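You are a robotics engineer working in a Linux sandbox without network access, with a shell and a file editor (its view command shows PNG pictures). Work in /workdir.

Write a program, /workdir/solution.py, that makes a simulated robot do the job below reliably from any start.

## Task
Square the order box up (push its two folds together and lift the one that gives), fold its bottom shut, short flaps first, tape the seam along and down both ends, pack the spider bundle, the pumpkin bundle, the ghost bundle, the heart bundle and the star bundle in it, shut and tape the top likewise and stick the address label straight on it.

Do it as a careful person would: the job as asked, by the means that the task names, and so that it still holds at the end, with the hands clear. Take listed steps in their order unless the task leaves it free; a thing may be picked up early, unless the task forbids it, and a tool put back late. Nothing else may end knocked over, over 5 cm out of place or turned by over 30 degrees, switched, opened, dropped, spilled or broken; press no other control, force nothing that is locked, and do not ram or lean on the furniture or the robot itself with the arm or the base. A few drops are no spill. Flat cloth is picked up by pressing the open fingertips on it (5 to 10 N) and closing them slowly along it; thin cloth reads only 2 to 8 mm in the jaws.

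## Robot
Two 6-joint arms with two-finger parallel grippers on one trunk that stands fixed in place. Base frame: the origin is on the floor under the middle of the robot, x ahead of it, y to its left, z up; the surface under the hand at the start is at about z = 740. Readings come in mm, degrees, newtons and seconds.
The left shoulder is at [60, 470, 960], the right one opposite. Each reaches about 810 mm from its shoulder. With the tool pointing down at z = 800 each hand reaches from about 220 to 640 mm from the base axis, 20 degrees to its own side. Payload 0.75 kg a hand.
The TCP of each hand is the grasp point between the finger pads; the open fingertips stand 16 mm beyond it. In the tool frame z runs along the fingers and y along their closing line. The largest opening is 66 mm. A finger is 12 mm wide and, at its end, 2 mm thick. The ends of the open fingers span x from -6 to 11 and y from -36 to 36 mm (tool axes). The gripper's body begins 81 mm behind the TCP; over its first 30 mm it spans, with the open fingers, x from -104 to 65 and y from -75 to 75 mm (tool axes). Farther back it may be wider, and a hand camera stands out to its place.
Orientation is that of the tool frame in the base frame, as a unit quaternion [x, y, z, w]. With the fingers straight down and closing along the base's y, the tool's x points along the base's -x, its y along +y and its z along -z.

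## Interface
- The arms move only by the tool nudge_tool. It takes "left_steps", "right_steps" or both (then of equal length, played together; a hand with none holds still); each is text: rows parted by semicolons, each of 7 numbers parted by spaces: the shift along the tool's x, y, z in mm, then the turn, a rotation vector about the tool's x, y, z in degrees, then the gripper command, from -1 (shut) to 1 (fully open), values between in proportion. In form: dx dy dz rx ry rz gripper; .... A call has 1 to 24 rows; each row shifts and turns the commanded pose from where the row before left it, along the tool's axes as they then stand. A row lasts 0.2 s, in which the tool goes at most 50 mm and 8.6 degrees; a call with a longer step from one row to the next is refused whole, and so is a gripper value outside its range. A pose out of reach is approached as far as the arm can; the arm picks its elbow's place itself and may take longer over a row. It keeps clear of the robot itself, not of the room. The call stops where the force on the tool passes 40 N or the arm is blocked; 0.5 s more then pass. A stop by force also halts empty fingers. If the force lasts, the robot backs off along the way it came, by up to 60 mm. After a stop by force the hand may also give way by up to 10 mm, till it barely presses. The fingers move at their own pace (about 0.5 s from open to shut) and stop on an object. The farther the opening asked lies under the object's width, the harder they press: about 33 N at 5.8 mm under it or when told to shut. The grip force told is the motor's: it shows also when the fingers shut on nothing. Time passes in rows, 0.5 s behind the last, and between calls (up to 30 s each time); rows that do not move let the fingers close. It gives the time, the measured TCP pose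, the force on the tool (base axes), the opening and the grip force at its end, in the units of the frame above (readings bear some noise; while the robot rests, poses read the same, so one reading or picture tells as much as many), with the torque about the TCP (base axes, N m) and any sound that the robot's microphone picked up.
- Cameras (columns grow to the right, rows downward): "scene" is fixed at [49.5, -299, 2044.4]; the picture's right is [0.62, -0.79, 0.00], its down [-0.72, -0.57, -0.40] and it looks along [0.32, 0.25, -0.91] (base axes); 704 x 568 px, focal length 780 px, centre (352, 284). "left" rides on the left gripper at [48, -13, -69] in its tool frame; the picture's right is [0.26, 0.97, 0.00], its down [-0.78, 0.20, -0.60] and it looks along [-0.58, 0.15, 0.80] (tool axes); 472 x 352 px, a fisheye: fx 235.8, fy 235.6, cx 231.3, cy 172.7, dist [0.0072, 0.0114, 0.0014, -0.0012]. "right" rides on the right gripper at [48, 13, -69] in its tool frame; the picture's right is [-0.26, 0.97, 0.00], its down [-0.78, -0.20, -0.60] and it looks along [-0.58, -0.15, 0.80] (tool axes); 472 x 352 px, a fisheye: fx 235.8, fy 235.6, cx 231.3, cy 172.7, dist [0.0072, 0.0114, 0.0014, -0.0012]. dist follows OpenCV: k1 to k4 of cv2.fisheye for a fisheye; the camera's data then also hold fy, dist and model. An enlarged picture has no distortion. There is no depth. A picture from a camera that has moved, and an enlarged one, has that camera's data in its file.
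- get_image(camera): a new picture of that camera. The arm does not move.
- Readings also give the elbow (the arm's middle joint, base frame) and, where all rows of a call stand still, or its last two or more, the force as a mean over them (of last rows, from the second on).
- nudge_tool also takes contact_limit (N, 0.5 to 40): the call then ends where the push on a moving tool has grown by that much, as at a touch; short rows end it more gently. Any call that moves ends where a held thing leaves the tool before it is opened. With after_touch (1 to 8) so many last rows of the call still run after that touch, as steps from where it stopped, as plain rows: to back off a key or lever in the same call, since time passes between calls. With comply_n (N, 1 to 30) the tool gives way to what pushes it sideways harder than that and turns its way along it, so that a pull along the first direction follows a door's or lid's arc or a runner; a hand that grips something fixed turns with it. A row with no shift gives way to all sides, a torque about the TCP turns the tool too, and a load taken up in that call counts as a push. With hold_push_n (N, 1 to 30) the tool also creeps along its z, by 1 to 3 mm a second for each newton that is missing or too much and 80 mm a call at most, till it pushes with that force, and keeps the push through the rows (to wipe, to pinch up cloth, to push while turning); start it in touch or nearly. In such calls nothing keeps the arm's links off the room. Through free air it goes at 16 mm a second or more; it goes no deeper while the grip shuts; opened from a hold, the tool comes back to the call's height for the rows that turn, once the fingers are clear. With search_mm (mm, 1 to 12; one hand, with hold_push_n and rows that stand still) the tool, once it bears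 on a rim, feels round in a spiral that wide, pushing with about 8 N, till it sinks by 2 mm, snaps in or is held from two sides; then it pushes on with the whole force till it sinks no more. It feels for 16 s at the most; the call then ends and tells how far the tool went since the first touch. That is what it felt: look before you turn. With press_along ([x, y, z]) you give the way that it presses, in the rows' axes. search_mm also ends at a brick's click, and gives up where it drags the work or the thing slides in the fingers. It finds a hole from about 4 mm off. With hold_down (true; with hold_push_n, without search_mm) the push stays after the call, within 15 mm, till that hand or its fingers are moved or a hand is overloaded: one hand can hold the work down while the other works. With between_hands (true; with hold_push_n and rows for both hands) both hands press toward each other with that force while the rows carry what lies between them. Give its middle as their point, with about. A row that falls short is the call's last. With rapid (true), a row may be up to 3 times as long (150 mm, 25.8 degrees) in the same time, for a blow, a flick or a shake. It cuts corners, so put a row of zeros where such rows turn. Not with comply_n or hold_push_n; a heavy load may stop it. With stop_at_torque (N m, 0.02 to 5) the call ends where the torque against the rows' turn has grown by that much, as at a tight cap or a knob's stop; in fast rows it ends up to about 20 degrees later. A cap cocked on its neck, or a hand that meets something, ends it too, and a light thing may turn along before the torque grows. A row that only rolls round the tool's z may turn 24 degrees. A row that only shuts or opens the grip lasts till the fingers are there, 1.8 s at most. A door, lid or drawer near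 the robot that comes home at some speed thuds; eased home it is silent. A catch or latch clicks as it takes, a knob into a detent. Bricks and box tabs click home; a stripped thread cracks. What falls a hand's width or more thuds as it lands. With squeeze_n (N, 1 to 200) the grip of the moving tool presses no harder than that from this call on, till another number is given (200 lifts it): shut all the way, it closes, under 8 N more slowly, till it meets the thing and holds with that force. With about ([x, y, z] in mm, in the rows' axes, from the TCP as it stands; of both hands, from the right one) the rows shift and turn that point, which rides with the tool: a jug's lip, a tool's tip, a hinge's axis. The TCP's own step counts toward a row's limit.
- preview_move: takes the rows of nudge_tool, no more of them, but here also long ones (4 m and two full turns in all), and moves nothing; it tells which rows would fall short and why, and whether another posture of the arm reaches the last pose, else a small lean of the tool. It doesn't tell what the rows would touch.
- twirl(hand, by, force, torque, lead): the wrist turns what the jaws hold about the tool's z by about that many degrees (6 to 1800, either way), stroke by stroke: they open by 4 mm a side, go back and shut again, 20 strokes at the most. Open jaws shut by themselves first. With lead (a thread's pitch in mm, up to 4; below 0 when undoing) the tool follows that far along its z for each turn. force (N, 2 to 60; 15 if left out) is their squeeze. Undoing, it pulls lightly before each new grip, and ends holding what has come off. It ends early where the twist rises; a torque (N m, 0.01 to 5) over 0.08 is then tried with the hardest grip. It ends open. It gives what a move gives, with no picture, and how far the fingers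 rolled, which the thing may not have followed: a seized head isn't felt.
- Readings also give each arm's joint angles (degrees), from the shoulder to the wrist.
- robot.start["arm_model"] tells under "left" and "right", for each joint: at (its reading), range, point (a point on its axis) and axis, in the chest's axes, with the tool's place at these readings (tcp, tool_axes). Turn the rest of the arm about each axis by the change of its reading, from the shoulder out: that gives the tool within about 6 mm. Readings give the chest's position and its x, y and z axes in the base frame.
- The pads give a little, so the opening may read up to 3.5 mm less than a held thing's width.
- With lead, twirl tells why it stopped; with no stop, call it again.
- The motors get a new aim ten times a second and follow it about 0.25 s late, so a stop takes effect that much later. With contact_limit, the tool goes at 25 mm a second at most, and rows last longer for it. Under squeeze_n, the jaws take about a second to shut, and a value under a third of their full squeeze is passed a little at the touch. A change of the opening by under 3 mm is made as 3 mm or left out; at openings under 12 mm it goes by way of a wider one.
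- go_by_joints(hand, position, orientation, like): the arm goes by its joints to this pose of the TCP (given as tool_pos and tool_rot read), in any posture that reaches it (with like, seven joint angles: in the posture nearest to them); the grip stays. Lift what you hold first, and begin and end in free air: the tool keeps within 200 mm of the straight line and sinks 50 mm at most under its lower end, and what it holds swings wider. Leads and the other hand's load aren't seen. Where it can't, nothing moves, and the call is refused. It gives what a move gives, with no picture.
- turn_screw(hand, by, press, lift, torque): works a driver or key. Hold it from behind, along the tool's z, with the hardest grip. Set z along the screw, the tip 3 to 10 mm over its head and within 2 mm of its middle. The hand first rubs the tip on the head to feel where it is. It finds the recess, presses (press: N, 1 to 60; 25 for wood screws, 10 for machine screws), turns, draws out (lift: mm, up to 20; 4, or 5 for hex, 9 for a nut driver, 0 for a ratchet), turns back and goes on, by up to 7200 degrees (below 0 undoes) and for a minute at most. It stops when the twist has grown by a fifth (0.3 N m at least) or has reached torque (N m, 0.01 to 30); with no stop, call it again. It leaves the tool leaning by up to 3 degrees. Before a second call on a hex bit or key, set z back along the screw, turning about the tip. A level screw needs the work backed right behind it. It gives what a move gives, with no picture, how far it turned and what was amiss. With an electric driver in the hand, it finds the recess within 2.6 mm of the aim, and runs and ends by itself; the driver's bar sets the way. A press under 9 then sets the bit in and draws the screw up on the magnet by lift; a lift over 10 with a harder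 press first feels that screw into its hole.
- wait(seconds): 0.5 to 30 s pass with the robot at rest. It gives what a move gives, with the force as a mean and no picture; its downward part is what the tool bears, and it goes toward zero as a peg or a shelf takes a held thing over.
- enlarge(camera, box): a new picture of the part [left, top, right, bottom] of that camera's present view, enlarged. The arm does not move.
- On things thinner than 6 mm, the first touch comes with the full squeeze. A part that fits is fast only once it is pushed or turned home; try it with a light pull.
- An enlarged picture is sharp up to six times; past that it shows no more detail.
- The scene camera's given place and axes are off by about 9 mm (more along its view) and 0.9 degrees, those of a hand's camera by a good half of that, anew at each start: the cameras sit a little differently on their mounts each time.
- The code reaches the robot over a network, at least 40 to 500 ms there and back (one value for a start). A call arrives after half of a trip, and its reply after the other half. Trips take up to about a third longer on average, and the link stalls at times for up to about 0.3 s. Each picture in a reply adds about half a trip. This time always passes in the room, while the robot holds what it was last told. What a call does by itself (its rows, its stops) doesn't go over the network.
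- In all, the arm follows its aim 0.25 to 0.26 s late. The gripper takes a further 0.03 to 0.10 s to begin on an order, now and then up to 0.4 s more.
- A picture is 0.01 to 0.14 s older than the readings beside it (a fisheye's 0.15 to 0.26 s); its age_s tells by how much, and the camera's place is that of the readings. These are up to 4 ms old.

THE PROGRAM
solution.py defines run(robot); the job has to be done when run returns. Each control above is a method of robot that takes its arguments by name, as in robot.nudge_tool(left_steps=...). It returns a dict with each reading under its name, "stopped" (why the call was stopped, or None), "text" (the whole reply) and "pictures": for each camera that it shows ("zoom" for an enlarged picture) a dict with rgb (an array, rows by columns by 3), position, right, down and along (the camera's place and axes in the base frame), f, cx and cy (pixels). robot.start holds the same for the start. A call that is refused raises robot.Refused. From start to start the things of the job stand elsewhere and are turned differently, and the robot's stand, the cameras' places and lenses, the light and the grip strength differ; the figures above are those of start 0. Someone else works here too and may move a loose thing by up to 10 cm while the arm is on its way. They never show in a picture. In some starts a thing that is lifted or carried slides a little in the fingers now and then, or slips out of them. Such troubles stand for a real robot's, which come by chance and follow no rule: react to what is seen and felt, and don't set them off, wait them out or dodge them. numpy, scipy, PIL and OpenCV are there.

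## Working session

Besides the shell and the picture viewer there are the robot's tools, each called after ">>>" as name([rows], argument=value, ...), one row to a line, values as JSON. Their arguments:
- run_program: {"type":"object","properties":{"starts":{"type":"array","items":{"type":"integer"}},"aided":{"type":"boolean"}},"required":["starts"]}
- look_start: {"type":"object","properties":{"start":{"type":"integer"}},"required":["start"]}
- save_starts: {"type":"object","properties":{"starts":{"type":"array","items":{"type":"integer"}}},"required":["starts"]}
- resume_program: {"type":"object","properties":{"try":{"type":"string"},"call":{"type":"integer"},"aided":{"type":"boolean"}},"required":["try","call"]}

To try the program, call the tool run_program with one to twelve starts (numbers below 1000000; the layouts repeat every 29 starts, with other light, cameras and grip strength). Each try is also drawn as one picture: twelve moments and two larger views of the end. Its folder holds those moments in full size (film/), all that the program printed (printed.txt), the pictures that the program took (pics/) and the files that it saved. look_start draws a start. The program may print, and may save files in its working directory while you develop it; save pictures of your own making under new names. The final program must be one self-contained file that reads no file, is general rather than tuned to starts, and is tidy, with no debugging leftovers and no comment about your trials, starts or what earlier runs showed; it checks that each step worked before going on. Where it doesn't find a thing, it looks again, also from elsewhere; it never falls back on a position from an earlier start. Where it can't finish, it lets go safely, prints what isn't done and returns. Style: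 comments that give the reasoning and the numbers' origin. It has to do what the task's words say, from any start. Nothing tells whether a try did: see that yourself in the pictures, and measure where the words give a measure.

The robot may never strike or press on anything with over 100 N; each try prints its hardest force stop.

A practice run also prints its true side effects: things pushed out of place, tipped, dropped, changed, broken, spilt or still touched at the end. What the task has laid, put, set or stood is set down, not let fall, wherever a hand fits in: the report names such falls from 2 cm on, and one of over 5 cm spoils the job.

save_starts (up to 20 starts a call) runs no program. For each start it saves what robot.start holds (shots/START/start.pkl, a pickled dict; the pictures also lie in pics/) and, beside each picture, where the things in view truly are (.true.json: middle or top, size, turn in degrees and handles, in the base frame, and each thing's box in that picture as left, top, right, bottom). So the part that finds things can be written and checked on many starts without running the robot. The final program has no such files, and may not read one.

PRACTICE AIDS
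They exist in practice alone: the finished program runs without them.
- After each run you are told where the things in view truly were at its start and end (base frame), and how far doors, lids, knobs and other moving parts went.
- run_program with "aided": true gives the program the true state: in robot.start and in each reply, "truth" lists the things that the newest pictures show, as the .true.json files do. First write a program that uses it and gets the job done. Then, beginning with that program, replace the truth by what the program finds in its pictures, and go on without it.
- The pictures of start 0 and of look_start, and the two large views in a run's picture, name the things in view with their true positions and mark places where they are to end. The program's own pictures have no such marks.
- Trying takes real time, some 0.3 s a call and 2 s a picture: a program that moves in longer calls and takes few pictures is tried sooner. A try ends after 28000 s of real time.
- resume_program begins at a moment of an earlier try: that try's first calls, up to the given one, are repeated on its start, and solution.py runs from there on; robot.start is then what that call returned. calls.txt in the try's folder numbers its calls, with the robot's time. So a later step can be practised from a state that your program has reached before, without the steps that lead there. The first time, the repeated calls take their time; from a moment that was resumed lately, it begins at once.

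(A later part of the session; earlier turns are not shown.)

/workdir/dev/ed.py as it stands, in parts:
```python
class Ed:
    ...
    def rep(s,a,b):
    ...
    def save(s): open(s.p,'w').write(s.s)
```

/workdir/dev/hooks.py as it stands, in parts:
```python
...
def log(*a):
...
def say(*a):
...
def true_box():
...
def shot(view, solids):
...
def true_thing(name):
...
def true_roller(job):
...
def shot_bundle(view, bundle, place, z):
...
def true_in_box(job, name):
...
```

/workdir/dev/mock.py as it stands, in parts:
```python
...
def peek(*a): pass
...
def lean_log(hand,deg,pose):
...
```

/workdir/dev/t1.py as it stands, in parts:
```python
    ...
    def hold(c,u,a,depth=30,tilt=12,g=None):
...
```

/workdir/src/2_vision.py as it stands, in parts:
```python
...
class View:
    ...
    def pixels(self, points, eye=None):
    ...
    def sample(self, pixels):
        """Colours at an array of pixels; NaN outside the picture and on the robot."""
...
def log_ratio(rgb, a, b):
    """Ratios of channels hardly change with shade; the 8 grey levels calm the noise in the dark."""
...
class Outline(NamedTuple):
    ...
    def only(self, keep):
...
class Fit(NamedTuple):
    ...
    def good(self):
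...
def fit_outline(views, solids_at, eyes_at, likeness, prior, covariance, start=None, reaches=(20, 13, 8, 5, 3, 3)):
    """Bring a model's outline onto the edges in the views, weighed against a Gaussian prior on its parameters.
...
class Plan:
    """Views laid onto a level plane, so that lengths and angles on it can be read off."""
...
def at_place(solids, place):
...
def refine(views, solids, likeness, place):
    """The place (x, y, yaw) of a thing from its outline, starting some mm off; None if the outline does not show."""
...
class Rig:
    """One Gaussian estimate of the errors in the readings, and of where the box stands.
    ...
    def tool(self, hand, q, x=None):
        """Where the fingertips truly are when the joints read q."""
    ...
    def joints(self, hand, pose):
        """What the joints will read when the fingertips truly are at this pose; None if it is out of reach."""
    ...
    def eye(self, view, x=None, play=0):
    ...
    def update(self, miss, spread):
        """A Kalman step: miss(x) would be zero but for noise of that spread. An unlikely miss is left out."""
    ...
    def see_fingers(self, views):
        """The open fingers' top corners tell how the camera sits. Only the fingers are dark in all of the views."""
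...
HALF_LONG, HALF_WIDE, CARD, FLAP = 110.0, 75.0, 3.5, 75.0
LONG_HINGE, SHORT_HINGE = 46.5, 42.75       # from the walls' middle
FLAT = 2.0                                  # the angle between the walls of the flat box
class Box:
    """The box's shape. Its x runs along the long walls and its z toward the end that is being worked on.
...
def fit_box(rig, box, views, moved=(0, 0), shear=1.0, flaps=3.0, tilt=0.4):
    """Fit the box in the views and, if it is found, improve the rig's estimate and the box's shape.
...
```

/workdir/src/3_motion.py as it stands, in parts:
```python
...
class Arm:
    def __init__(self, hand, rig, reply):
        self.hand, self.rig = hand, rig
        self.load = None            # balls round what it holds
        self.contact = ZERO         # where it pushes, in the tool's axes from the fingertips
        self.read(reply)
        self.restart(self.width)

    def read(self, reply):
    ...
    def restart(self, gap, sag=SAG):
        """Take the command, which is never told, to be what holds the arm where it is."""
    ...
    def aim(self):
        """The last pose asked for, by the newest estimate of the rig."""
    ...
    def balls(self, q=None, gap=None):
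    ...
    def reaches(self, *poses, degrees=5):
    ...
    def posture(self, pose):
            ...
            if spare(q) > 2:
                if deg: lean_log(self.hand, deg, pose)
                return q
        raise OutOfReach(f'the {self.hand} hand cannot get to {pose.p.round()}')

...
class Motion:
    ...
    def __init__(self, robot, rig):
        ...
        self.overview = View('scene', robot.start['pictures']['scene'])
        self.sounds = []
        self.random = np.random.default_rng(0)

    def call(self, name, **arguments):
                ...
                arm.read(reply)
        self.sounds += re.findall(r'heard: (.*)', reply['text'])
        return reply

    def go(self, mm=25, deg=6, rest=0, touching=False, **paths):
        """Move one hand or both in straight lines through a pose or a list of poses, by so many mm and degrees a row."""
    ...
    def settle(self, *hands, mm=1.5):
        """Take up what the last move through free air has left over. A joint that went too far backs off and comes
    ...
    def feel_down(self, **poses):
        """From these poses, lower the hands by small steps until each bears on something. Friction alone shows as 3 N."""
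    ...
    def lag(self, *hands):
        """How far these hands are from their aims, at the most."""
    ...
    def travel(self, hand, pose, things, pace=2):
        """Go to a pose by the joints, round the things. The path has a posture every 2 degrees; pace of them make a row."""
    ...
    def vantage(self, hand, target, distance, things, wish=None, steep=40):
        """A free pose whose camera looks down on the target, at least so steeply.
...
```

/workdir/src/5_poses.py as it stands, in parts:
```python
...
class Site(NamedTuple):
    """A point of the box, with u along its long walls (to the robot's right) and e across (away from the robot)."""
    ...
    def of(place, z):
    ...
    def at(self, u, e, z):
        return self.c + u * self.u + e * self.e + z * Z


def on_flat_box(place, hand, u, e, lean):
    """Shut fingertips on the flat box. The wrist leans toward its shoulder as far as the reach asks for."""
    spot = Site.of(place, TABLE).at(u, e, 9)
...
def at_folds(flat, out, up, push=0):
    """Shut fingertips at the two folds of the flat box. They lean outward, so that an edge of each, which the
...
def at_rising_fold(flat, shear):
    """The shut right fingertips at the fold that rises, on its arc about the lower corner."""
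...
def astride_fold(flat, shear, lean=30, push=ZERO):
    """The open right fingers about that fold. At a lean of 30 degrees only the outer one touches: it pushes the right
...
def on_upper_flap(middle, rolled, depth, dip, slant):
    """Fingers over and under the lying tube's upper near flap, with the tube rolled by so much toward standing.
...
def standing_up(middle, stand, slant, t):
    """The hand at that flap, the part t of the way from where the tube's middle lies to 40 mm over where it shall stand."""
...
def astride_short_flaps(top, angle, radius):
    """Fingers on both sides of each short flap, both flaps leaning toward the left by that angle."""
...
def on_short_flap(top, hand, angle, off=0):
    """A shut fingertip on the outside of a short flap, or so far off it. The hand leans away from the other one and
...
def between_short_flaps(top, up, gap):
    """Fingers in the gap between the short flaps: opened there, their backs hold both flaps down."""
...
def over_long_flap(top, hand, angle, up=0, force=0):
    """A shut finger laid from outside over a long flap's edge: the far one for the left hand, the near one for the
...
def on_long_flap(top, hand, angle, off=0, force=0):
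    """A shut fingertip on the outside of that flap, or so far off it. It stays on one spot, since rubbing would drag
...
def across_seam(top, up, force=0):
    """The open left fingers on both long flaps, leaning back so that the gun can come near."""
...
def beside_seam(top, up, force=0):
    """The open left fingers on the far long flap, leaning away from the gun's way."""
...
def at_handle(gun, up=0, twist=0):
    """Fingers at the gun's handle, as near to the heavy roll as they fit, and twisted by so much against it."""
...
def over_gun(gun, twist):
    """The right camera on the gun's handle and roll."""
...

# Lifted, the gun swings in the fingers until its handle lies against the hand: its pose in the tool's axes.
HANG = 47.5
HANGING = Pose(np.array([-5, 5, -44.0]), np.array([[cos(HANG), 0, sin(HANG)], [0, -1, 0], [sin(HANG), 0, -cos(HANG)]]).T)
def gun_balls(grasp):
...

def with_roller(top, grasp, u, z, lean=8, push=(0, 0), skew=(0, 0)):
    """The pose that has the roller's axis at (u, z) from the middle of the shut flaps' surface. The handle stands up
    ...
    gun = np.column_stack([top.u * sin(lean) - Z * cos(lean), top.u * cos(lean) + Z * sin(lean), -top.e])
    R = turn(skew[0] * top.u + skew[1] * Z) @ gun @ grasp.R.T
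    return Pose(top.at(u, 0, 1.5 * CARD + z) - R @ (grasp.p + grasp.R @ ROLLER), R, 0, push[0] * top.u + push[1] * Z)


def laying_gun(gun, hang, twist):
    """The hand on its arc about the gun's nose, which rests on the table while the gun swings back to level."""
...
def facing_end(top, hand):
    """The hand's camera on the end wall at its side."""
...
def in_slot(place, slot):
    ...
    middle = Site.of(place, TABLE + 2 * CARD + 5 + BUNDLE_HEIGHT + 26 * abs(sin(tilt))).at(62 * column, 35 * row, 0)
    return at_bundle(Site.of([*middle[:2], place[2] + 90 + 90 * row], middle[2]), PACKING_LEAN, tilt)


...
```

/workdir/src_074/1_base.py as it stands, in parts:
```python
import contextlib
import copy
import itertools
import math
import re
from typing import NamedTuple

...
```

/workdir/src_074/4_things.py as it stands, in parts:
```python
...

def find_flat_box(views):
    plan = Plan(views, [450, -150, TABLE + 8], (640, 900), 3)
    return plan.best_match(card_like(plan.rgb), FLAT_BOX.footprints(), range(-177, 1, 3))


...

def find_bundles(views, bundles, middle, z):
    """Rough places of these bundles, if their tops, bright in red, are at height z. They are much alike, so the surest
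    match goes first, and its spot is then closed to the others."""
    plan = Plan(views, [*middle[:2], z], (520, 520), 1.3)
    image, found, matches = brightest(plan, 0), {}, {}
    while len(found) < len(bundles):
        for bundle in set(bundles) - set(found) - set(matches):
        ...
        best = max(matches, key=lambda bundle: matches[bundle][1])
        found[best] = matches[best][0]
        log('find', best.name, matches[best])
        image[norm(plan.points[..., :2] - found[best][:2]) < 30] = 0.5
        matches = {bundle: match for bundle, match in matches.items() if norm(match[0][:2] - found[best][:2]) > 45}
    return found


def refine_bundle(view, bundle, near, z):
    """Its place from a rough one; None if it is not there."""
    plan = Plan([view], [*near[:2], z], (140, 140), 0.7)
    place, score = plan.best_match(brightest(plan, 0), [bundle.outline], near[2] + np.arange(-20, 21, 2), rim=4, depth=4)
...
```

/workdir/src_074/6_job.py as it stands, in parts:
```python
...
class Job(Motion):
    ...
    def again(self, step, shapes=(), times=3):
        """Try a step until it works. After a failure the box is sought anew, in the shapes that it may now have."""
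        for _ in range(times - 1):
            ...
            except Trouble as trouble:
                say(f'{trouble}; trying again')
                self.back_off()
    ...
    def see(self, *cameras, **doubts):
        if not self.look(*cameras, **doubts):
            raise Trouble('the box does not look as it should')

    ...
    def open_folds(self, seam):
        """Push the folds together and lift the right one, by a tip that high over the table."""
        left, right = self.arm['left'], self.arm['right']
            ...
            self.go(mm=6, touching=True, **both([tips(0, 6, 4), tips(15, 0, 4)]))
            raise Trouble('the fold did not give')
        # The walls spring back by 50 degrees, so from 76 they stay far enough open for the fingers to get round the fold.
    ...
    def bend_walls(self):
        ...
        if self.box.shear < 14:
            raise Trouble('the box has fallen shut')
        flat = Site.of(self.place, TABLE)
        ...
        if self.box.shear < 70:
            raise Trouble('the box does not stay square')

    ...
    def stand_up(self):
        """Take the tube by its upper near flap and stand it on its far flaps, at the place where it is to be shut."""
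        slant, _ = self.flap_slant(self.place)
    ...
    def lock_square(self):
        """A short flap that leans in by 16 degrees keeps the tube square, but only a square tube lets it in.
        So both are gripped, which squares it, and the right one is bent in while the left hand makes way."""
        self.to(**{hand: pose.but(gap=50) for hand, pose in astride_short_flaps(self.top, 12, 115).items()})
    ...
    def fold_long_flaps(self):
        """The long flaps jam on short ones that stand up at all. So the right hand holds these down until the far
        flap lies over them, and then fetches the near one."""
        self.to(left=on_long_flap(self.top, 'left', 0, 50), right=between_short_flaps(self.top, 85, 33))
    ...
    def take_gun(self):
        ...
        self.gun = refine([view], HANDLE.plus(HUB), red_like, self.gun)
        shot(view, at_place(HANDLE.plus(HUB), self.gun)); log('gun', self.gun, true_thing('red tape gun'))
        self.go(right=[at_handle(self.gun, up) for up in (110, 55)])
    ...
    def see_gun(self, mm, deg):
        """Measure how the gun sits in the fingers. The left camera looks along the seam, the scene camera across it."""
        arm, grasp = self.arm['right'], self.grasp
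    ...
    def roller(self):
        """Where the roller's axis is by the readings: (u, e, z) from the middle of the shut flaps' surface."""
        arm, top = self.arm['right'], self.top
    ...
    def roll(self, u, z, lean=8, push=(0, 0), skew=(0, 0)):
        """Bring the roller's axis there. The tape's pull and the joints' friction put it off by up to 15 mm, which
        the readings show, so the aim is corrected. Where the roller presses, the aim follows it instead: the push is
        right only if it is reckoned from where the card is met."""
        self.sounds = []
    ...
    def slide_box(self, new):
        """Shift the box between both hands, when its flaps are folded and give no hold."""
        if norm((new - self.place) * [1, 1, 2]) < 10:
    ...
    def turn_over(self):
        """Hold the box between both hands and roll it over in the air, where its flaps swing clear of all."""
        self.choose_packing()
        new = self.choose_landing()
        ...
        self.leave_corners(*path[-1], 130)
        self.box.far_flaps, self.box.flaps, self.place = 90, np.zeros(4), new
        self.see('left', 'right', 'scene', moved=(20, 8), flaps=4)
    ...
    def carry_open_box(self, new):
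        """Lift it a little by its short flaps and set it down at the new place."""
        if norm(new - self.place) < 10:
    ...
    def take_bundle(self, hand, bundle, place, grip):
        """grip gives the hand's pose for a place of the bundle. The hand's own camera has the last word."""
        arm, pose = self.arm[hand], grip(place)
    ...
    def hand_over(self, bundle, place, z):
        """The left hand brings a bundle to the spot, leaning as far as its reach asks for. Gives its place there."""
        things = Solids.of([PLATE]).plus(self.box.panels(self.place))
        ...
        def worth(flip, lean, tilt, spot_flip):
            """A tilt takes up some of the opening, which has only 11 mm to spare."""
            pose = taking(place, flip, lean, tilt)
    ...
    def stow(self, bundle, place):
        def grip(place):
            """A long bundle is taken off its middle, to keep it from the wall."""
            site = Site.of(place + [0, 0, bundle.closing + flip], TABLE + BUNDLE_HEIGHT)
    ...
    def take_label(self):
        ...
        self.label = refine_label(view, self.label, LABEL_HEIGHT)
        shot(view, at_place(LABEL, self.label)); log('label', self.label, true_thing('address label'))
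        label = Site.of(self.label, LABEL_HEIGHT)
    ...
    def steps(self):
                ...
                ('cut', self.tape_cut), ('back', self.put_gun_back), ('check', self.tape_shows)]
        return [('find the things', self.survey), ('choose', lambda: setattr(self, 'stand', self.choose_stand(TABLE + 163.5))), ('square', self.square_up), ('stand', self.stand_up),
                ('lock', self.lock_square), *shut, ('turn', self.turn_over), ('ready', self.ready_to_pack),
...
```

View /workdir/start0/pics/000_scene.png

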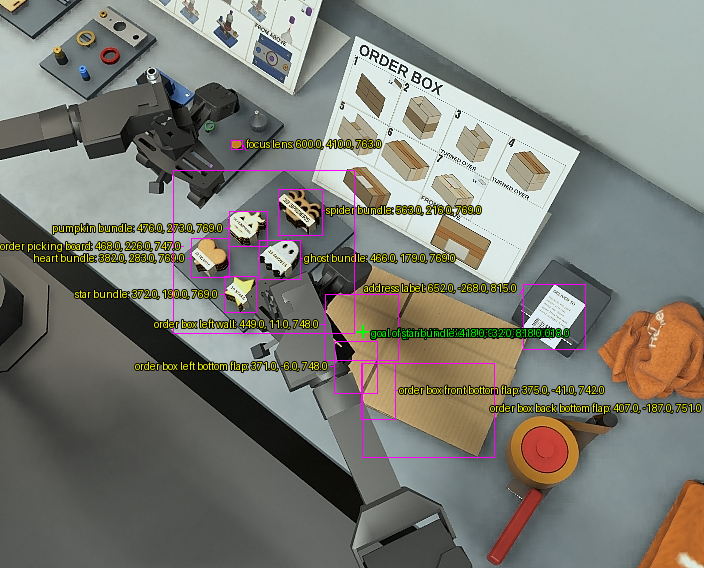

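```bash
cd /workdir && ls runs | grep 071; ls runs/071_start12/pics | head -40; ./lg 071 80 '^$' 200 | grep -E 'label|=====|peek'; cat mont.py
```

```text
071_start12
330_right.json
330_right.png
335_right.json
335_right.png
338_right.json
338_right.png
339_scene.json
339_scene.png
341_zoom.json
341_zoom.png
343_zoom.json
343_zoom.png
345_zoom.json
345_zoom.png
346_right.json
346_right.png
351_zoom.json
351_zoom.png
352_left.json
352_left.png
354_left.json
354_left.png
356_left.json
356_left.png
359_left.json
359_left.png
361_left.json
361_left.png
366_zoom.json
366_zoom.png
367_right.json
367_right.png
280 ===== 37 slide
280 place choose_labelling [349. -81.2 -38.9] room 11 ease 14
280 ===== 38 label
282 label [611.6 -297.2 -6. ] 0.66
282 label [611.6 -297.2 -6. ] ([610.0, -295.0, 815.0], None, -96.0, 0)
286 take_label r [547 -289 815] err [-0.3 1.4 -0.3] F [-3 -1 3] w 30
288 take_label r [576 -294 815] err [0. -0.6 -0. ] F [-4 -2 3] w 30
289 take_label/grip r [579 -293 821] err [3.1 -0. 6. ] F [-11 -4 12] w 0
291 peek front [300. -143. 861.] yaw -39.0 tilt 90 bb=90 b=88 fb=90 lb=90 l=92 r=92
291 label ([612.0, -295.0, 822.0], None, -96.0, 0)
292 take_label r [580 -294 837] err [0.4 0.1 -3.1] F [0 1 -4] w 0
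293 label ([612.0, -295.0, 830.0], None, -96.0, 16)
294 take_label r [586 -295 866] err [-0.7 -0.7 -4.1] F [0 0 -4] w 0
295 label ([613.0, -296.0, 846.0], None, -96.0, 35)
296 take_label r [587 -297 921] err [0.1 -2.1 -3.7] F [0 -1 -3] w 0
297 label ([613.0, -297.0, 901.0], None, -97.0, 35)
299 ===== 39 lay
304 label ([356.0, -41.0, 994.0], None, 51.0, 36)
305 lay_label r [382 -62 967] err [-0.8 -0.6 -1.2] F [1 1 1] w 0
306 label ([358.0, -43.0, 946.0], None, 51.0, 35)
307 lay_label r [392 -67 947] err [0.7 0.5 -1.7] F [1 1 2] w 0
308 label ([366.0, -46.0, 930.0], None, 51.0, 27)
309 lay_label r [397 -73 927] err [-0.5 -0.4 -1.3] F [-6 -3 0] w 0
310 label ([368.0, -50.0, 921.0], None, 51.0, 13)
311 lay_label r [399 -73 917] err [-1. 2.2 5.5] F [-7 -2 7] w 0
312 label ([370.0, -50.0, 916.0], None, 51.0, 1)
313 lay_label l [359 -44 928] err [-1.3 -1.2 2.5] F [-2 5 0] w 0
314 lay_label l [361 -42 909] err [0.6 1.1 -1.8] F [1 -5 11] w 0
315 lay_label r [399 -73 917] err [-0.8 2.4 -0.5] F [2 3 1] w 12
316 lay_label r [434 -103 927] err [-0.6 -0. -2. ] F [-9 -4 0] w 12
318 label ([372.0, -51.0, 910.0], None, 51.0, 0)
318 FAILED lay OutOfReach('the right hand cannot get to [458. -121. 981.]') [('run', 2122), ('lay_label', 2031), ('go', 754), ('row_to', 708)]
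import sys
from PIL import Image, ImageDraw
def mont(files,out,cols=3,scale=1.0,labels=None):
    ims=[Image.open(f).convert('RGB') for f in files]
    w=max(i.width for i in ims);h=max(i.height for i in ims)
    w=int(w*scale);h=int(h*scale)
    rows=(len(ims)+cols-1)//cols
    M=Image.new('RGB',(w*cols,h*rows))
    d=ImageDraw.Draw(M)
    for k,i in enumerate(ims):
        i=i.resize((int(i.width*scale),int(i.height*scale)),Image.LANCZOS)
        M.paste(i,((k%cols)*w,(k//cols)*h))
        t=labels[k] if labels else '/'.join(files[k].split('/')[-3:])
        d.rectangle([(k%cols)*w,(k//cols)*h,(k%cols)*w+6*len(t)+4,(k//cols)*h+12],fill=(0,0,0))
        d.text(((k%cols)*w+2,(k//cols)*h),t,fill=(255,255,0))
    M.save(out)
if __name__=='__main__':
    mont(sys.argv[4:],sys.argv[1],int(sys.argv[2]),float(sys.argv[3]))
```

```bash
cd /workdir && P=runs/071_start12/pics; python3 mont.py v/a.png 3 0.8 $P/330_right.png $P/338_right.png $P/346_right.png $P/351_zoom.png $P/352_left.png $P/367_right.png
```

```text
(no output)
```

View /workdir/v/a.png

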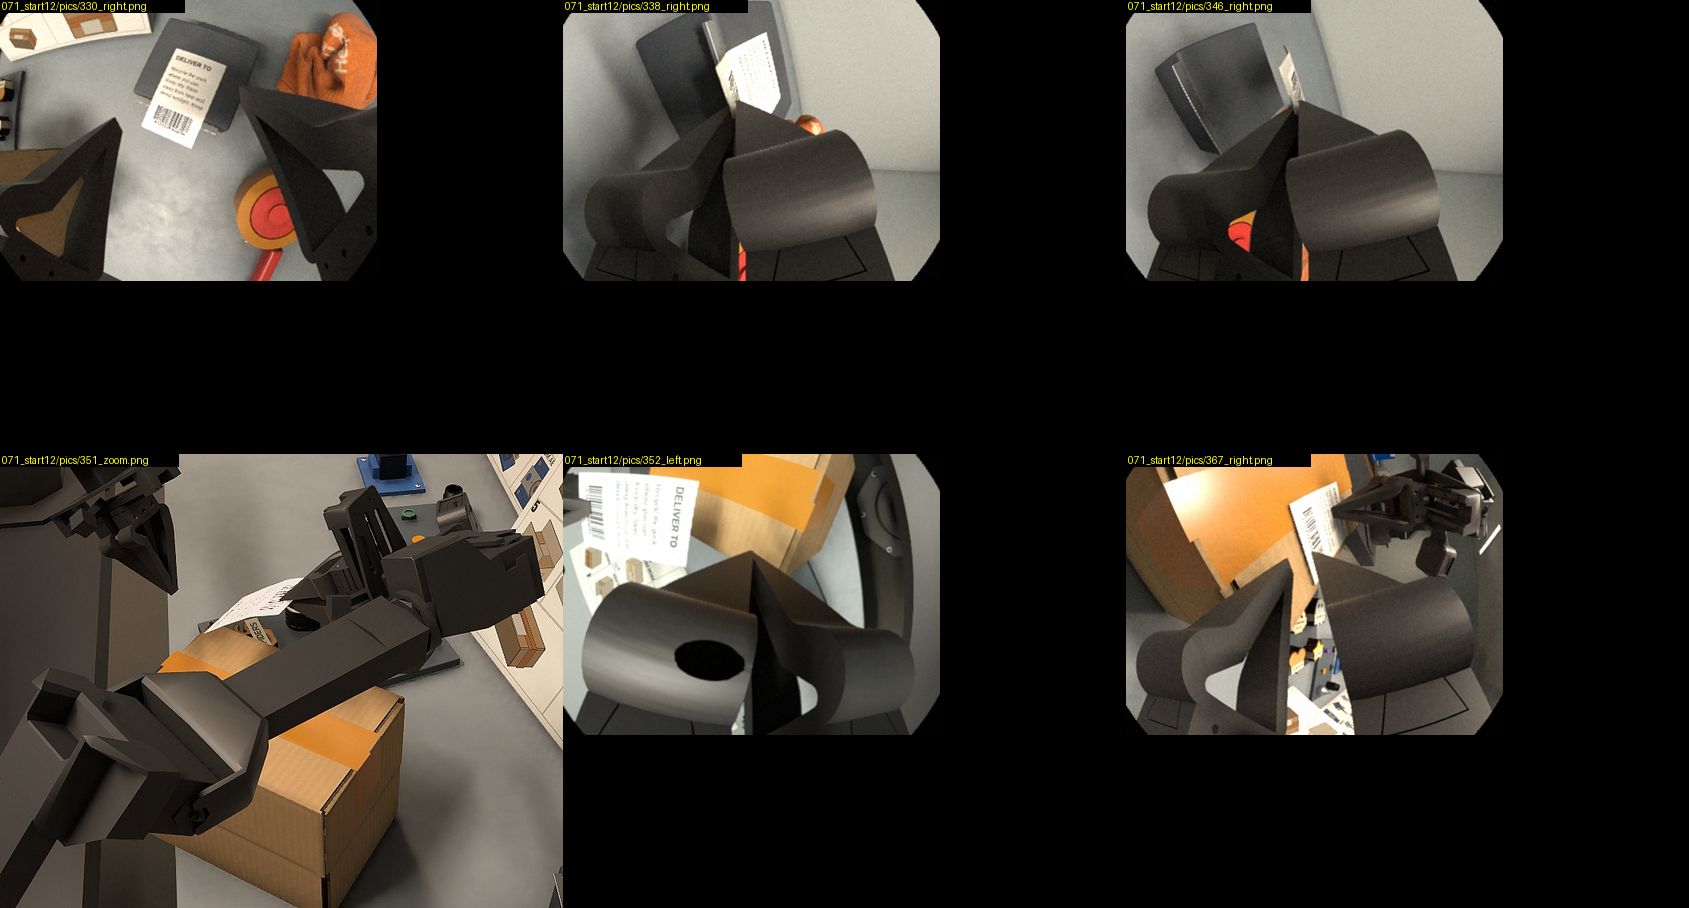

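```bash
cd /workdir && mv src/6_job.py /tmp/6_job_old.py && cat > src/6_look.py <<'EOF'
# ---------------------------------------------------------------- keeping track of the things

CAMERAS = (*HANDS, 'scene')


class Looking(Motion):
    """Knows where the things are, and takes the hands round them. Places are (x, y, yaw)."""

    def __init__(self, robot):
        super().__init__(robot, Rig())
        self.box = Box()
        self.table_edge = self.board = self.gun = self.label = None
        self.unpacked = list(BUNDLES)
        self.bundles = {}           # where they were seen: the place, and the height of the top

    @property
    def place(self):
        return self.rig.x[Rig.PART['box']]

    @place.setter
    def place(self, place):
        self.rig.x[Rig.PART['box']] = place

    @property
    def flat(self):
        return Site.of(self.place, TABLE)

    @property
    def top(self):
        return Site.of(self.place, self.box.middle(self.place)[2] + SHORT_HINGE)

    def things(self):
        return ROOM.plus(self.box.panels(self.place))

    def neighbours(self):
        near, board = Solids.of([PLATE, FAR_SIDE]), BOARD.plus(BUNDLE_ZONE) if self.unpacked else BOARD
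        for solids, place in ((board, self.board), (GUN, self.gun), (FEEDER.plus(LABEL), self.label)):
            near = near.plus(at_place(solids, place))
        return near

    def to(self, **poses):
        for hand, pose in poses.items():
            self.travel(hand, pose, self.things())

    def park(self, *hands):
        """Out to the sides, where the arms hide least from the scene camera."""
        for hand in hands:
            gap = OPEN if self.arm[hand].load is None else 0
            self.to(**{hand: Pose(np.array([270, 660 * SIDE[hand], 1000]), frame(-Z, y=Y), gap)})

    def look_from(self, hand, target, distance, **wishes):
        self.to(**{hand: self.vantage(hand, target, distance, self.things(), **wishes)})
        return self.view(hand)

    def box_views(self, *cameras):
        return [self.view(camera, self.box.middle(self.place)) for camera in cameras]

    def look(self, *cameras, **doubts):
        """Fit the box in pictures from these cameras; tells whether it was found."""
        return fit_box(self.rig, self.box, self.box_views(*cameras), **doubts).good

    def see(self, *cameras, **doubts):
        if not self.look(*cameras, **doubts):
            raise Trouble('the box does not look as it should')

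    def approach(self, poses, **doubts):
        """Bring hands near the box and look at it from there. If it has been moved meanwhile, go after it."""
        for _ in range(3):
            planned, goals = self.place, poses()
            self.to(**goals)
            self.see(*goals, 'scene', moved=(6, 2), **doubts)
            if norm(self.place - planned) < 20:
                return
        raise Trouble('the box does not stay where it is')

    def find_box(self, shapes):
        """Look anew from all sides, and take whichever of these shapes of the box fits best."""
        self.park(*HANDS)
        views = [self.view('scene')]
        for hand in (hand for hand in HANDS if self.arm[hand].load is None):
            views.append(self.look_from(hand, self.box.middle(self.place), 380))
        for moved in ((60, 15), (220, 45)):
            found = []
            for shape in shapes:
                rig, box = copy.deepcopy((self.rig, self.box))
                vars(box).update(shape)
                for view in views:
                    view.eye = rig.eye(view)
                fit = fit_box(rig, box, views, moved=moved, shear=8, flaps=8)
                if fit.good:
                    found.append((fit.share - fit.surprise / 500, rig.x, rig.covariance, box))
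            if found:
                _, self.rig.x, self.rig.covariance, self.box = max(found, key=lambda item: item[0])
                say('found', self.place, vars(self.box))
                return
        raise Trouble('the box is not to be found')

    def seek(self, name, find, least, hand, target, views=None):
        """What find makes of the views, once its score is at least that. Till then, add views from round the target."""
        if views is None:
            self.park(*HANDS)
            views = [self.view('scene')]
        shifts = [ZERO, 120 * Y, -120 * Y, 90 * X]
        while True:
            found, score = find(views)
            log('seek', name, found, '%.2f' % score)
            if score >= least:
                return found
            if not shifts:
                raise Trouble(f'the {name} is not to be found')
            with contextlib.suppress(OutOfReach):
                views = [*views, self.look_from(hand, target + shifts.pop(0), 400, steep=65)]

    def seek_board(self, views=None):
        self.board = self.seek('picking board', lambda views: find_board(views, self.box.panels(self.place)), 0.25, 'left', LEFT_PART, views)

    def seek_gun(self, views=None):
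        self.gun = self.seek('tape gun', find_gun, 0.4, 'right', RIGHT_PART, views)

    def seek_label(self, views=None):
        self.label = self.seek('label', find_label, 0.5, 'right', RIGHT_PART, views)

    def survey(self):
        """Find the things. The flat box, seen from very different postures, measures the arms' errors on the way."""
        self.place = *MIDDLE_PART[:2], -90
        self.place = self.seek('flat box', find_flat_box, 0.45, 'right', MIDDLE_PART)
        overview, sides = self.view('scene'), {}
        fit_box(self.rig, self.box, [overview], moved=(0, 0), shear=0.1, flaps=0.3, tilt=0.2)
        self.look('scene', shear=0.1, flaps=0.3, tilt=0.2)
        for hand, part in zip(HANDS, (LEFT_PART, RIGHT_PART)):
            views = [self.look_from(hand, self.box.middle(self.place), distance, wish=wish) for wish, distance in (
                ((50, 60, 90), 420), ((-40, 40, -80), 330), ((0, 90, 0), 380), ((-60, 80, 40), 330))]
            sides[hand] = self.look_from(hand, part, 400, steep=65)
            self.rig.see_fingers([*views, sides[hand]])
            for view in views:
                view.eye = self.rig.eye(view)
                fit_box(self.rig, self.box, [view], shear=0.1, flaps=0.3, tilt=0.2)
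            if hand == 'left':
                self.park(hand)
        for view in (overview, *sides.values()):
            view.eye = self.rig.eye(view)
        self.table_edge = find_table_edge([overview])
        self.seek_board([overview, sides['left']])
        self.seek_gun([overview, sides['right']])
        self.seek_label([overview, sides['right']])

    def tape_at(self, views, spots):
        """For spots (u, z) on the tape's line round the box: by how much they are more orange than the card 45 mm to
        the side, in the view that shows it best. Tape gives 0.4 or more; a spot that no view shows gives NaN."""
        points = np.array([[self.top.at(u, e, z) for u, z in spots] for e in (-12, 12, -45, 45)])
        hues = [log_ratio(view.sample(view.pixels(points)), 0, 2) for view in views]
        lead = np.fmax.reduce([np.fmax(*hue[:2]) - np.fmax(*hue[2:]) for hue in hues])
        log('tape', (10 * lead).round())
        return lead


EOF
cat > src/7_plan.py <<'EOF'
# ---------------------------------------------------------------- choosing places

def both(poses):
    """A list of poses for both hands, as a path for each."""
    return {hand: [pair[hand] for pair in poses] for hand in HANDS}


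def grid(*ranges):
    return np.array(list(itertools.product(*ranges)), float)


def rim(place, u, e, z=TABLE + 5):
    """Points along a rectangle that spans these ranges of u and e."""
    site, t = Site.of(place, z), np.linspace(0, 1, 11)[:, None]
    corners = [site.at(a, b, 0) for a, b in zip(np.repeat(u, 2), (*e, *e[::-1]))]
    return np.vstack([a + (b - a) * t for a, b in zip(corners, corners[1:] + corners[:1])])


class Planning(Looking):
    """The shoulders are 940 mm apart, so there is little table that both hands reach, and that at a slant only.
    For each stage the box is brought to where the poses of that stage have the most to spare."""

    def ease(self, poses, things=None, load=None):
        """How well the hands do at these (hand, pose): degrees to spare in the joints, or mm to the things if fewer."""
        worst = math.inf
        for hand, pose in poses:
            q = self.rig.joints(hand, pose)
            worst = min(worst, ease_of(q))
            if q is not None and things is not None:
                middles, radii = balls(hand, q + self.rig.x[Rig.PART[hand][:6]], pose.gap or 0, load)
                worst = min(worst, (things.distance(middles[:-7]) - radii[:-7]).min())
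        return worst

    def room_for_box(self, place, near):
        """How far the standing box would be from its neighbours; its middle also stays well over the table."""
        return min(near.distance(rim(place, (-114, 114), (-79, 79))).min() - 8, (place[0] - self.table_edge - 70) / 2)

    def best_place(self, ease_at, wish, *ranges, stay=False):
        """The place for the standing box where it has room and the hands do best; of good ones, the nearest to a wish.
        If it may stay, it does so wherever that is nearly as good."""
        near = self.neighbours()

        def score(place):
            return min(self.room_for_box(place, near), 14, ease_at(place, near))

        best, most = None, -math.inf
        for place in sorted(grid(*ranges), key=lambda place: norm(place - wish)):
            far = norm(place - wish) / 30
            if min(self.room_for_box(place, near), 14) - far > most and score(place) - far > most:
                best, most = place, score(place) - far
        if stay and score(self.place) > min(score(best) - 2, 7):
            best = self.place
        say('place', ease_at.__qualname__.split('.')[1], best, 'room %.0f ease %.0f' % (self.room_for_box(best, near), ease_at(best, near)))
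        return best

    def choose_stand(self, z):
        """Where to shut flaps that are hinged at height z. The left hand's reach to the far flap is what limits it."""
        def ease_at(place, near):
            top = Site.of(place, z)
            poses = [(hand, on_short_flap(top, hand, angle, off)) for hand in HANDS for angle, off in ((0, 18), (90, 0), (70, 30))]
            poses += [(hand, pose(top, hand, angle)) for hand in HANDS
                      for pose, angle in ((over_long_flap, 0), (over_long_flap, 45), (on_long_flap, 10), (on_long_flap, 92))]
            poses += [('right', between_short_flaps(top, 100, 33))]
            if self.box.lying:
                poses += [('right', on_upper_flap(Site.of(place, TABLE + 140), 90, -10, -8, 0)), *astride_short_flaps(top, 8, 88).items()]
            else:
                poses += by_short_flaps(top, 40).items()
            return self.ease(poses, near)

        return self.best_place(ease_at, [355, -105, -38], range(310, 421, 10), range(-180, -39, 10), range(-56, -20, 7))

    def choose_taping(self):
        """Where to tape. The right hand's reach to the left end, with the gun laid back, is what limits it."""
        def ease_at(place, near):
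            top = Site.of(place, self.top.c[2])
            points = (150, 30), (140, -52, -6), (-135, 10, 66), (-135, -52, 66), (-215, -10, 20)
            gun = [('right', with_roller(top, HANGING, *point)) for point in points]
            hands = [('left', beside_seam(top, 0)), ('left', across_seam(top, 0)), *at_corners(top.moved(-35 * Z), out=20).items()]
            return min(self.ease(gun, near, gun_balls(HANGING)), self.ease(hands, near))

        return self.best_place(ease_at, [375, -110, -28], range(325, 436, 10), range(-180, -49, 10), range(-49, -6, 7), stay=True)

    def choose_packing(self):
        """Only the left hand reaches the board, and only the right one gets into the box at all the leans needed.
        So the box needs a place on the right, and beside it a spot where the bundles change hands. Gives both."""
        near, upright = self.neighbours(), Box.upright()

        def box_score(place):
            room = self.room_for_box(place, near)
            poses = [*by_short_flaps(Site.of(place, TABLE + 91)).items()]
            poses += [('right', in_slot(place, bundle.slot).moved(up * Z)) for bundle in BUNDLES for up in (0, 190)]
            return min(room, self.ease(poses)) if room > -10 else room - 50

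        def at_spot(hand, spot, flip=0):
            return hand, at_bundle(Site.of(spot + [0, 0, flip], TABLE + BUNDLE_HEIGHT), PACKING_LEAN)

        spots = []
        for spot in grid(range(300, 461, 20), range(-120, 81, 20), range(0, 360, 30)):
            room = min(near.distance(np.array([*spot[:2], TABLE + 5])) - 48, spot[0] - self.table_edge - 50)
            poses = [at_spot('right', spot), max((at_spot('left', spot, flip) for flip in (0, 180)), key=lambda pose: self.ease([pose]))]
            if self.ease(poses) > -50:
                hands = [balls(hand, self.rig.joints(hand, pose), OPEN) for hand, pose in poses]
                spots.append((min(room, self.ease(poses, near)), spot, *map(np.concatenate, zip(*hands))))
        scores, spots, middles, radii = map(np.array, zip(*sorted(spots, key=lambda spot: -spot[0])[:150]))

        def with_spot(place):
            score = box_score(place)
            if score < -10:
                return score, place, spots[0]
            panels = upright.panels(place)
            free = np.min([scores, (panels.distance(middles) - radii).min(1) - 8, panels.distance(level(spots) + (TABLE + 20) * Z) - 50], axis=0)
            return min(score, free.max()), place, spots[free.argmax()]

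        best = max(map(with_spot, grid(range(320, 461, 20), range(-290, -149, 20), range(-120, -49, 10))),
                   key=lambda found: min(found[0], 12) - norm(found[1] - [390, -200, -90]) / 40)
        say('packing', best)
        return best[1:]

    def choose_landing(self, packing):
        """Where to land the box that is turned over: at the place for packing, if the hands get there."""
        def ease_at(place, near):
            path = turning_over(self.place, place)[26:]
            poses = [at_corners(*step) for step in path] + [at_corners(*path[-1], out=35)]
            if not all(self.arm[hand].reaches(*way, degrees=0) for hand, way in both(poses).items()):
                return -50
            carrying = self.ease(by_short_flaps(Site.of(place, TABLE + 91), 30).items())
            return min(self.ease([item for pair in poses[-2:] for item in pair.items()], near) + 11, carrying + 4)

        return self.best_place(ease_at, packing, range(320, 461, 20), range(-290, -109, 20), range(-120, -49, 10))

    def choose_labelling(self):
        """Where the right hand can lay the label and the left one rub it on, with the way to the feeder free."""
        def ease_at(place, near):
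            top = Site.of(place, self.top.c[2])
            label = label_site(top)
            poses = [('right', pinching(label, *point)) for point in ((-36, 3), (-20, 70), (-75, 15))]
            poses += [('left', on_label(label, u, e)) for u in (-50, 50) for e in (-22, 22)]
            poses += at_corners(top.moved(-35 * Z), out=20).items()
            fetching = [('right', pinching(Site.of(self.label, LABEL_HEIGHT), u, 0, gap=30)) for u in (-36, -65)]
            return min(self.ease(poses, near), self.ease(fetching, self.box.panels(place)))

        return self.best_place(ease_at, self.place, range(325, 436, 10), range(-180, -29, 10), range(-70, -20, 7), stay=True)

    def flap_slant(self, place, stand):
        """The slant at which the right hand best takes the lying tube by its flap, and how well it does."""
        middle, near = Site.of(place, TABLE + CARD + HALF_WIDE), self.neighbours()
        ease = {slant: self.ease([('right', pose) for pose in (
            on_upper_flap(middle, 0, -20, 12, slant), on_upper_flap(middle, 0, 30, 12, slant),
            *(standing_up(place, stand, slant, t) for t in (0.3, 0.6, 1)))], near) for slant in (0, 15, 30)}
        slant = max(ease, key=lambda slant: min(ease[slant], 8) - slant / 100)
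        return slant, ease[slant]

    def way_to_room(self, stand):
        """Places through which the flat box can slide to where the hands do better at it; None if it may stay."""
        near, old = self.neighbours(), self.place

        def room(place):
            return near.distance(rim(place, (-112, 262), (-122, 122))).min()

        def score(place, floor=-math.inf):
            """The slower tests are left out once it is below the floor."""
            flat, least = Site.of(place, TABLE), 10
            # The left wall leans out over the neighbours while it is bent past square.
            for test in (lambda: (flat.at(HALF_WIDE, 0, 0)[0] - self.table_edge - 100) / 2, lambda: room(place) - 4,
                         lambda: near.distance(rim(place, (-185, -184), (-122, 122), TABLE + 45)).min() - 4,
                         lambda: self.ease([*at_folds(flat, 15, (3, 3)).items(), ('right', astride_fold(flat, 135, 4))], near),
                         lambda: self.flap_slant(place, stand)[1]):
                if least > floor:
                    least = min(least, test())
            return least

        best, most = None, score(old) + 2
        middle = Site.of(old, 0).at(HALF_WIDE, 0, 0)
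        places = [np.array([*(middle + [dx, dy, 0] - HALF_WIDE * heading(yaw))[:2], yaw])
                  for dx, dy, yaw in grid(range(-90, 91, 15), range(-75, 76, 15), range(-126, -73, 6))] if most < 6 else []
        for place in sorted(places, key=lambda place: norm((place - old) * [1, 1, 2])):
            far, way = norm((place - old) * [1, 1, 2]) / 60, np.linspace(old, place, 9)
            worth = score(place, most + far) - far
            if worth > most and min(map(room, way)) > min(room(old) - 1, 3):
                best, most = way, worth
        say('room', old, score(old), None if best is None else (best[-1], score(best[-1])))
        return best

    def dragging(self, hand, way):
        """That hand's poses for sliding the flat box along a way: near its end of the box and upright, if it reaches."""
        def worth(u, e, lean):
            poses = [(hand, on_flat_box(place, hand, u, e, lean).moved(up * Z)) for place in way[::4] for up in (0, 90)]
            return min(self.ease(poses), self.ease(poses[::2], self.neighbours()), 7) - lean / 20 - abs(u - HALF_WIDE + 140 * SIDE[hand]) / 60

        spots = ((-85, -20, 50), (0, -95)) if hand == 'left' else ((215,), (0,))
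        how = max(grid(*spots, range(0, 41, 5)), key=lambda how: worth(*how))
        return [on_flat_box(place, hand, *how) for place in way]

    def gun_twist(self, place):
        """The least twist of the hand against the handle that keeps the wrist off the end of its roll."""
        for twist in (0, 4, -4, 8, -8, 12, -12):
            poses = [at_handle(place, up, twist) for up in (110, 0, 200)] + [laying_gun(place, HANG, twist)]
            if self.arm['right'].reaches(*poses, degrees=4):
                return twist
        return 0


EOF
cat > src/8_job.py <<'EOF'
# ---------------------------------------------------------------- the job

def carried(pose, old, new):
    """Where a pose gets to when what it belongs to slides from one place to another."""
    R = spin(2, new[2] - old[2])
    return pose.but(p=R @ (pose.p - level(old)) + level(new), R=R @ pose.R)


def with_flaps(*angles):
    return [{'flaps': np.array(four, float)} for four in angles]


SEAM = [(u, 1.5 * CARD) for u in range(-100, 101, 20)]
END_WALL = HALF_LONG + CARD


class Job(Planning):
    def __init__(self, robot):
        super().__init__(robot)
        self.stand = self.packing = self.spot = None        # where the flaps are folded, the box packed, bundles handed over
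        self.grasp = HANGING                                # the gun's pose in the tool's axes
        self.drift = self.sunk = ZERO                       # corrections to the roller's aim

    def steps(self):
        return [('find the things', self.survey),
                ('square the box up', self.square_up),
                ('stand it bottom up', lambda: self.again(self.stand_up, [{'lying': True}, {'lying': False}])),
                ('fold the bottom shut', self.fold_flaps),
                ('tape the bottom', self.tape_seam),
                ('turn the box over', self.turn_over),
                *[(f'pack the {bundle.name} bundle', functools.partial(self.pack, bundle)) for bundle in BUNDLES],
                ('fold the top shut', self.fold_flaps),
                ('tape the top', self.tape_seam),
                ('stick the label on', self.stick_label)]

    # ------------------------------------------------------------ when something goes wrong

    def back_off(self):
        """Stop pushing, let go of the box, and draw the hands back and up. What they carry stays in them."""
        for hand in ('right', 'left'):
            arm = self.arm[hand]
            empty = arm.load is None
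            pose = arm.pose.but(gap=min(arm.width + 20, OPEN) if empty and arm.width > 1.5 else 0)
            back = pose.moved(5 * Z - 20 * empty * pose.R[:, 2])
            above = back.moved(max(self.top.c[2] + 110 - (back.p + back.R @ arm.contact)[2], 0) * Z)
            for goal in (pose, back, above):
                with contextlib.suppress(Trouble):
                    self.go(mm=12, rest=3, touching=True, **{hand: goal})

    def again(self, step, shapes=({},), times=3):
        """Try a step until it works. After a failure the box is sought anew, in the shapes that it may now have."""
        for _ in range(times - 1):
            try:
                return step()
            except Trouble as trouble:
                say(f'{trouble}; trying again', [f.name for f in traceback.extract_tb(trouble.__traceback__)][1:4])
                self.back_off()
                self.find_box(shapes)
        return step()

    def lay_down(self, hand, path, above=75, gap=OPEN):
        """Lower what the hand carries along a path, and let go of it."""
        arm, path = self.arm[hand], [pose.but(gap=0) for pose in path]
        self.to(**{hand: path[0].moved(above * Z)})
        self.settle(hand, mm=3)
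        self.go(mm=12, touching=True, **{hand: path[0].moved(15 * Z)})
        self.go(mm=5, touching=True, **{hand: path})
        self.grip(**{hand: gap})
        arm.carry(None)
        self.go(mm=15, **{hand: arm.aim.moved(max(above, 90) * Z)})

    def give_up(self):
        """Put back what the hands carry, and take them out of the way."""
        self.back_off()
        for hand, arm in self.arm.items():
            with contextlib.suppress(Trouble):
                if arm.load is not None:
                    self.lay_down(hand, arm.way_back, 130)
                self.park(hand)

    # ------------------------------------------------------------ squaring

    def square_up(self):
        self.stand = self.choose_stand(TABLE + 163.5)
        # The seam between the layers is 5.5 mm over the table; other heights make up for the error of the feel.
        seams = itertools.cycle((6.5, 5, 8, 4))

        def attempt():
            if self.box.shear < 14:
                self.box.shear = FLAT
            if self.box.shear < 50:
                self.make_room()
            if self.box.shear < 76:
                table = self.set_stop()
                if self.box.shear < 14:
                    self.open_folds(table, next(seams))
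                self.bend_walls()

        self.again(attempt, [{'shear': shear} for shear in (FLAT, 25, 45, 65, 85)], times=8)

    def make_room(self):
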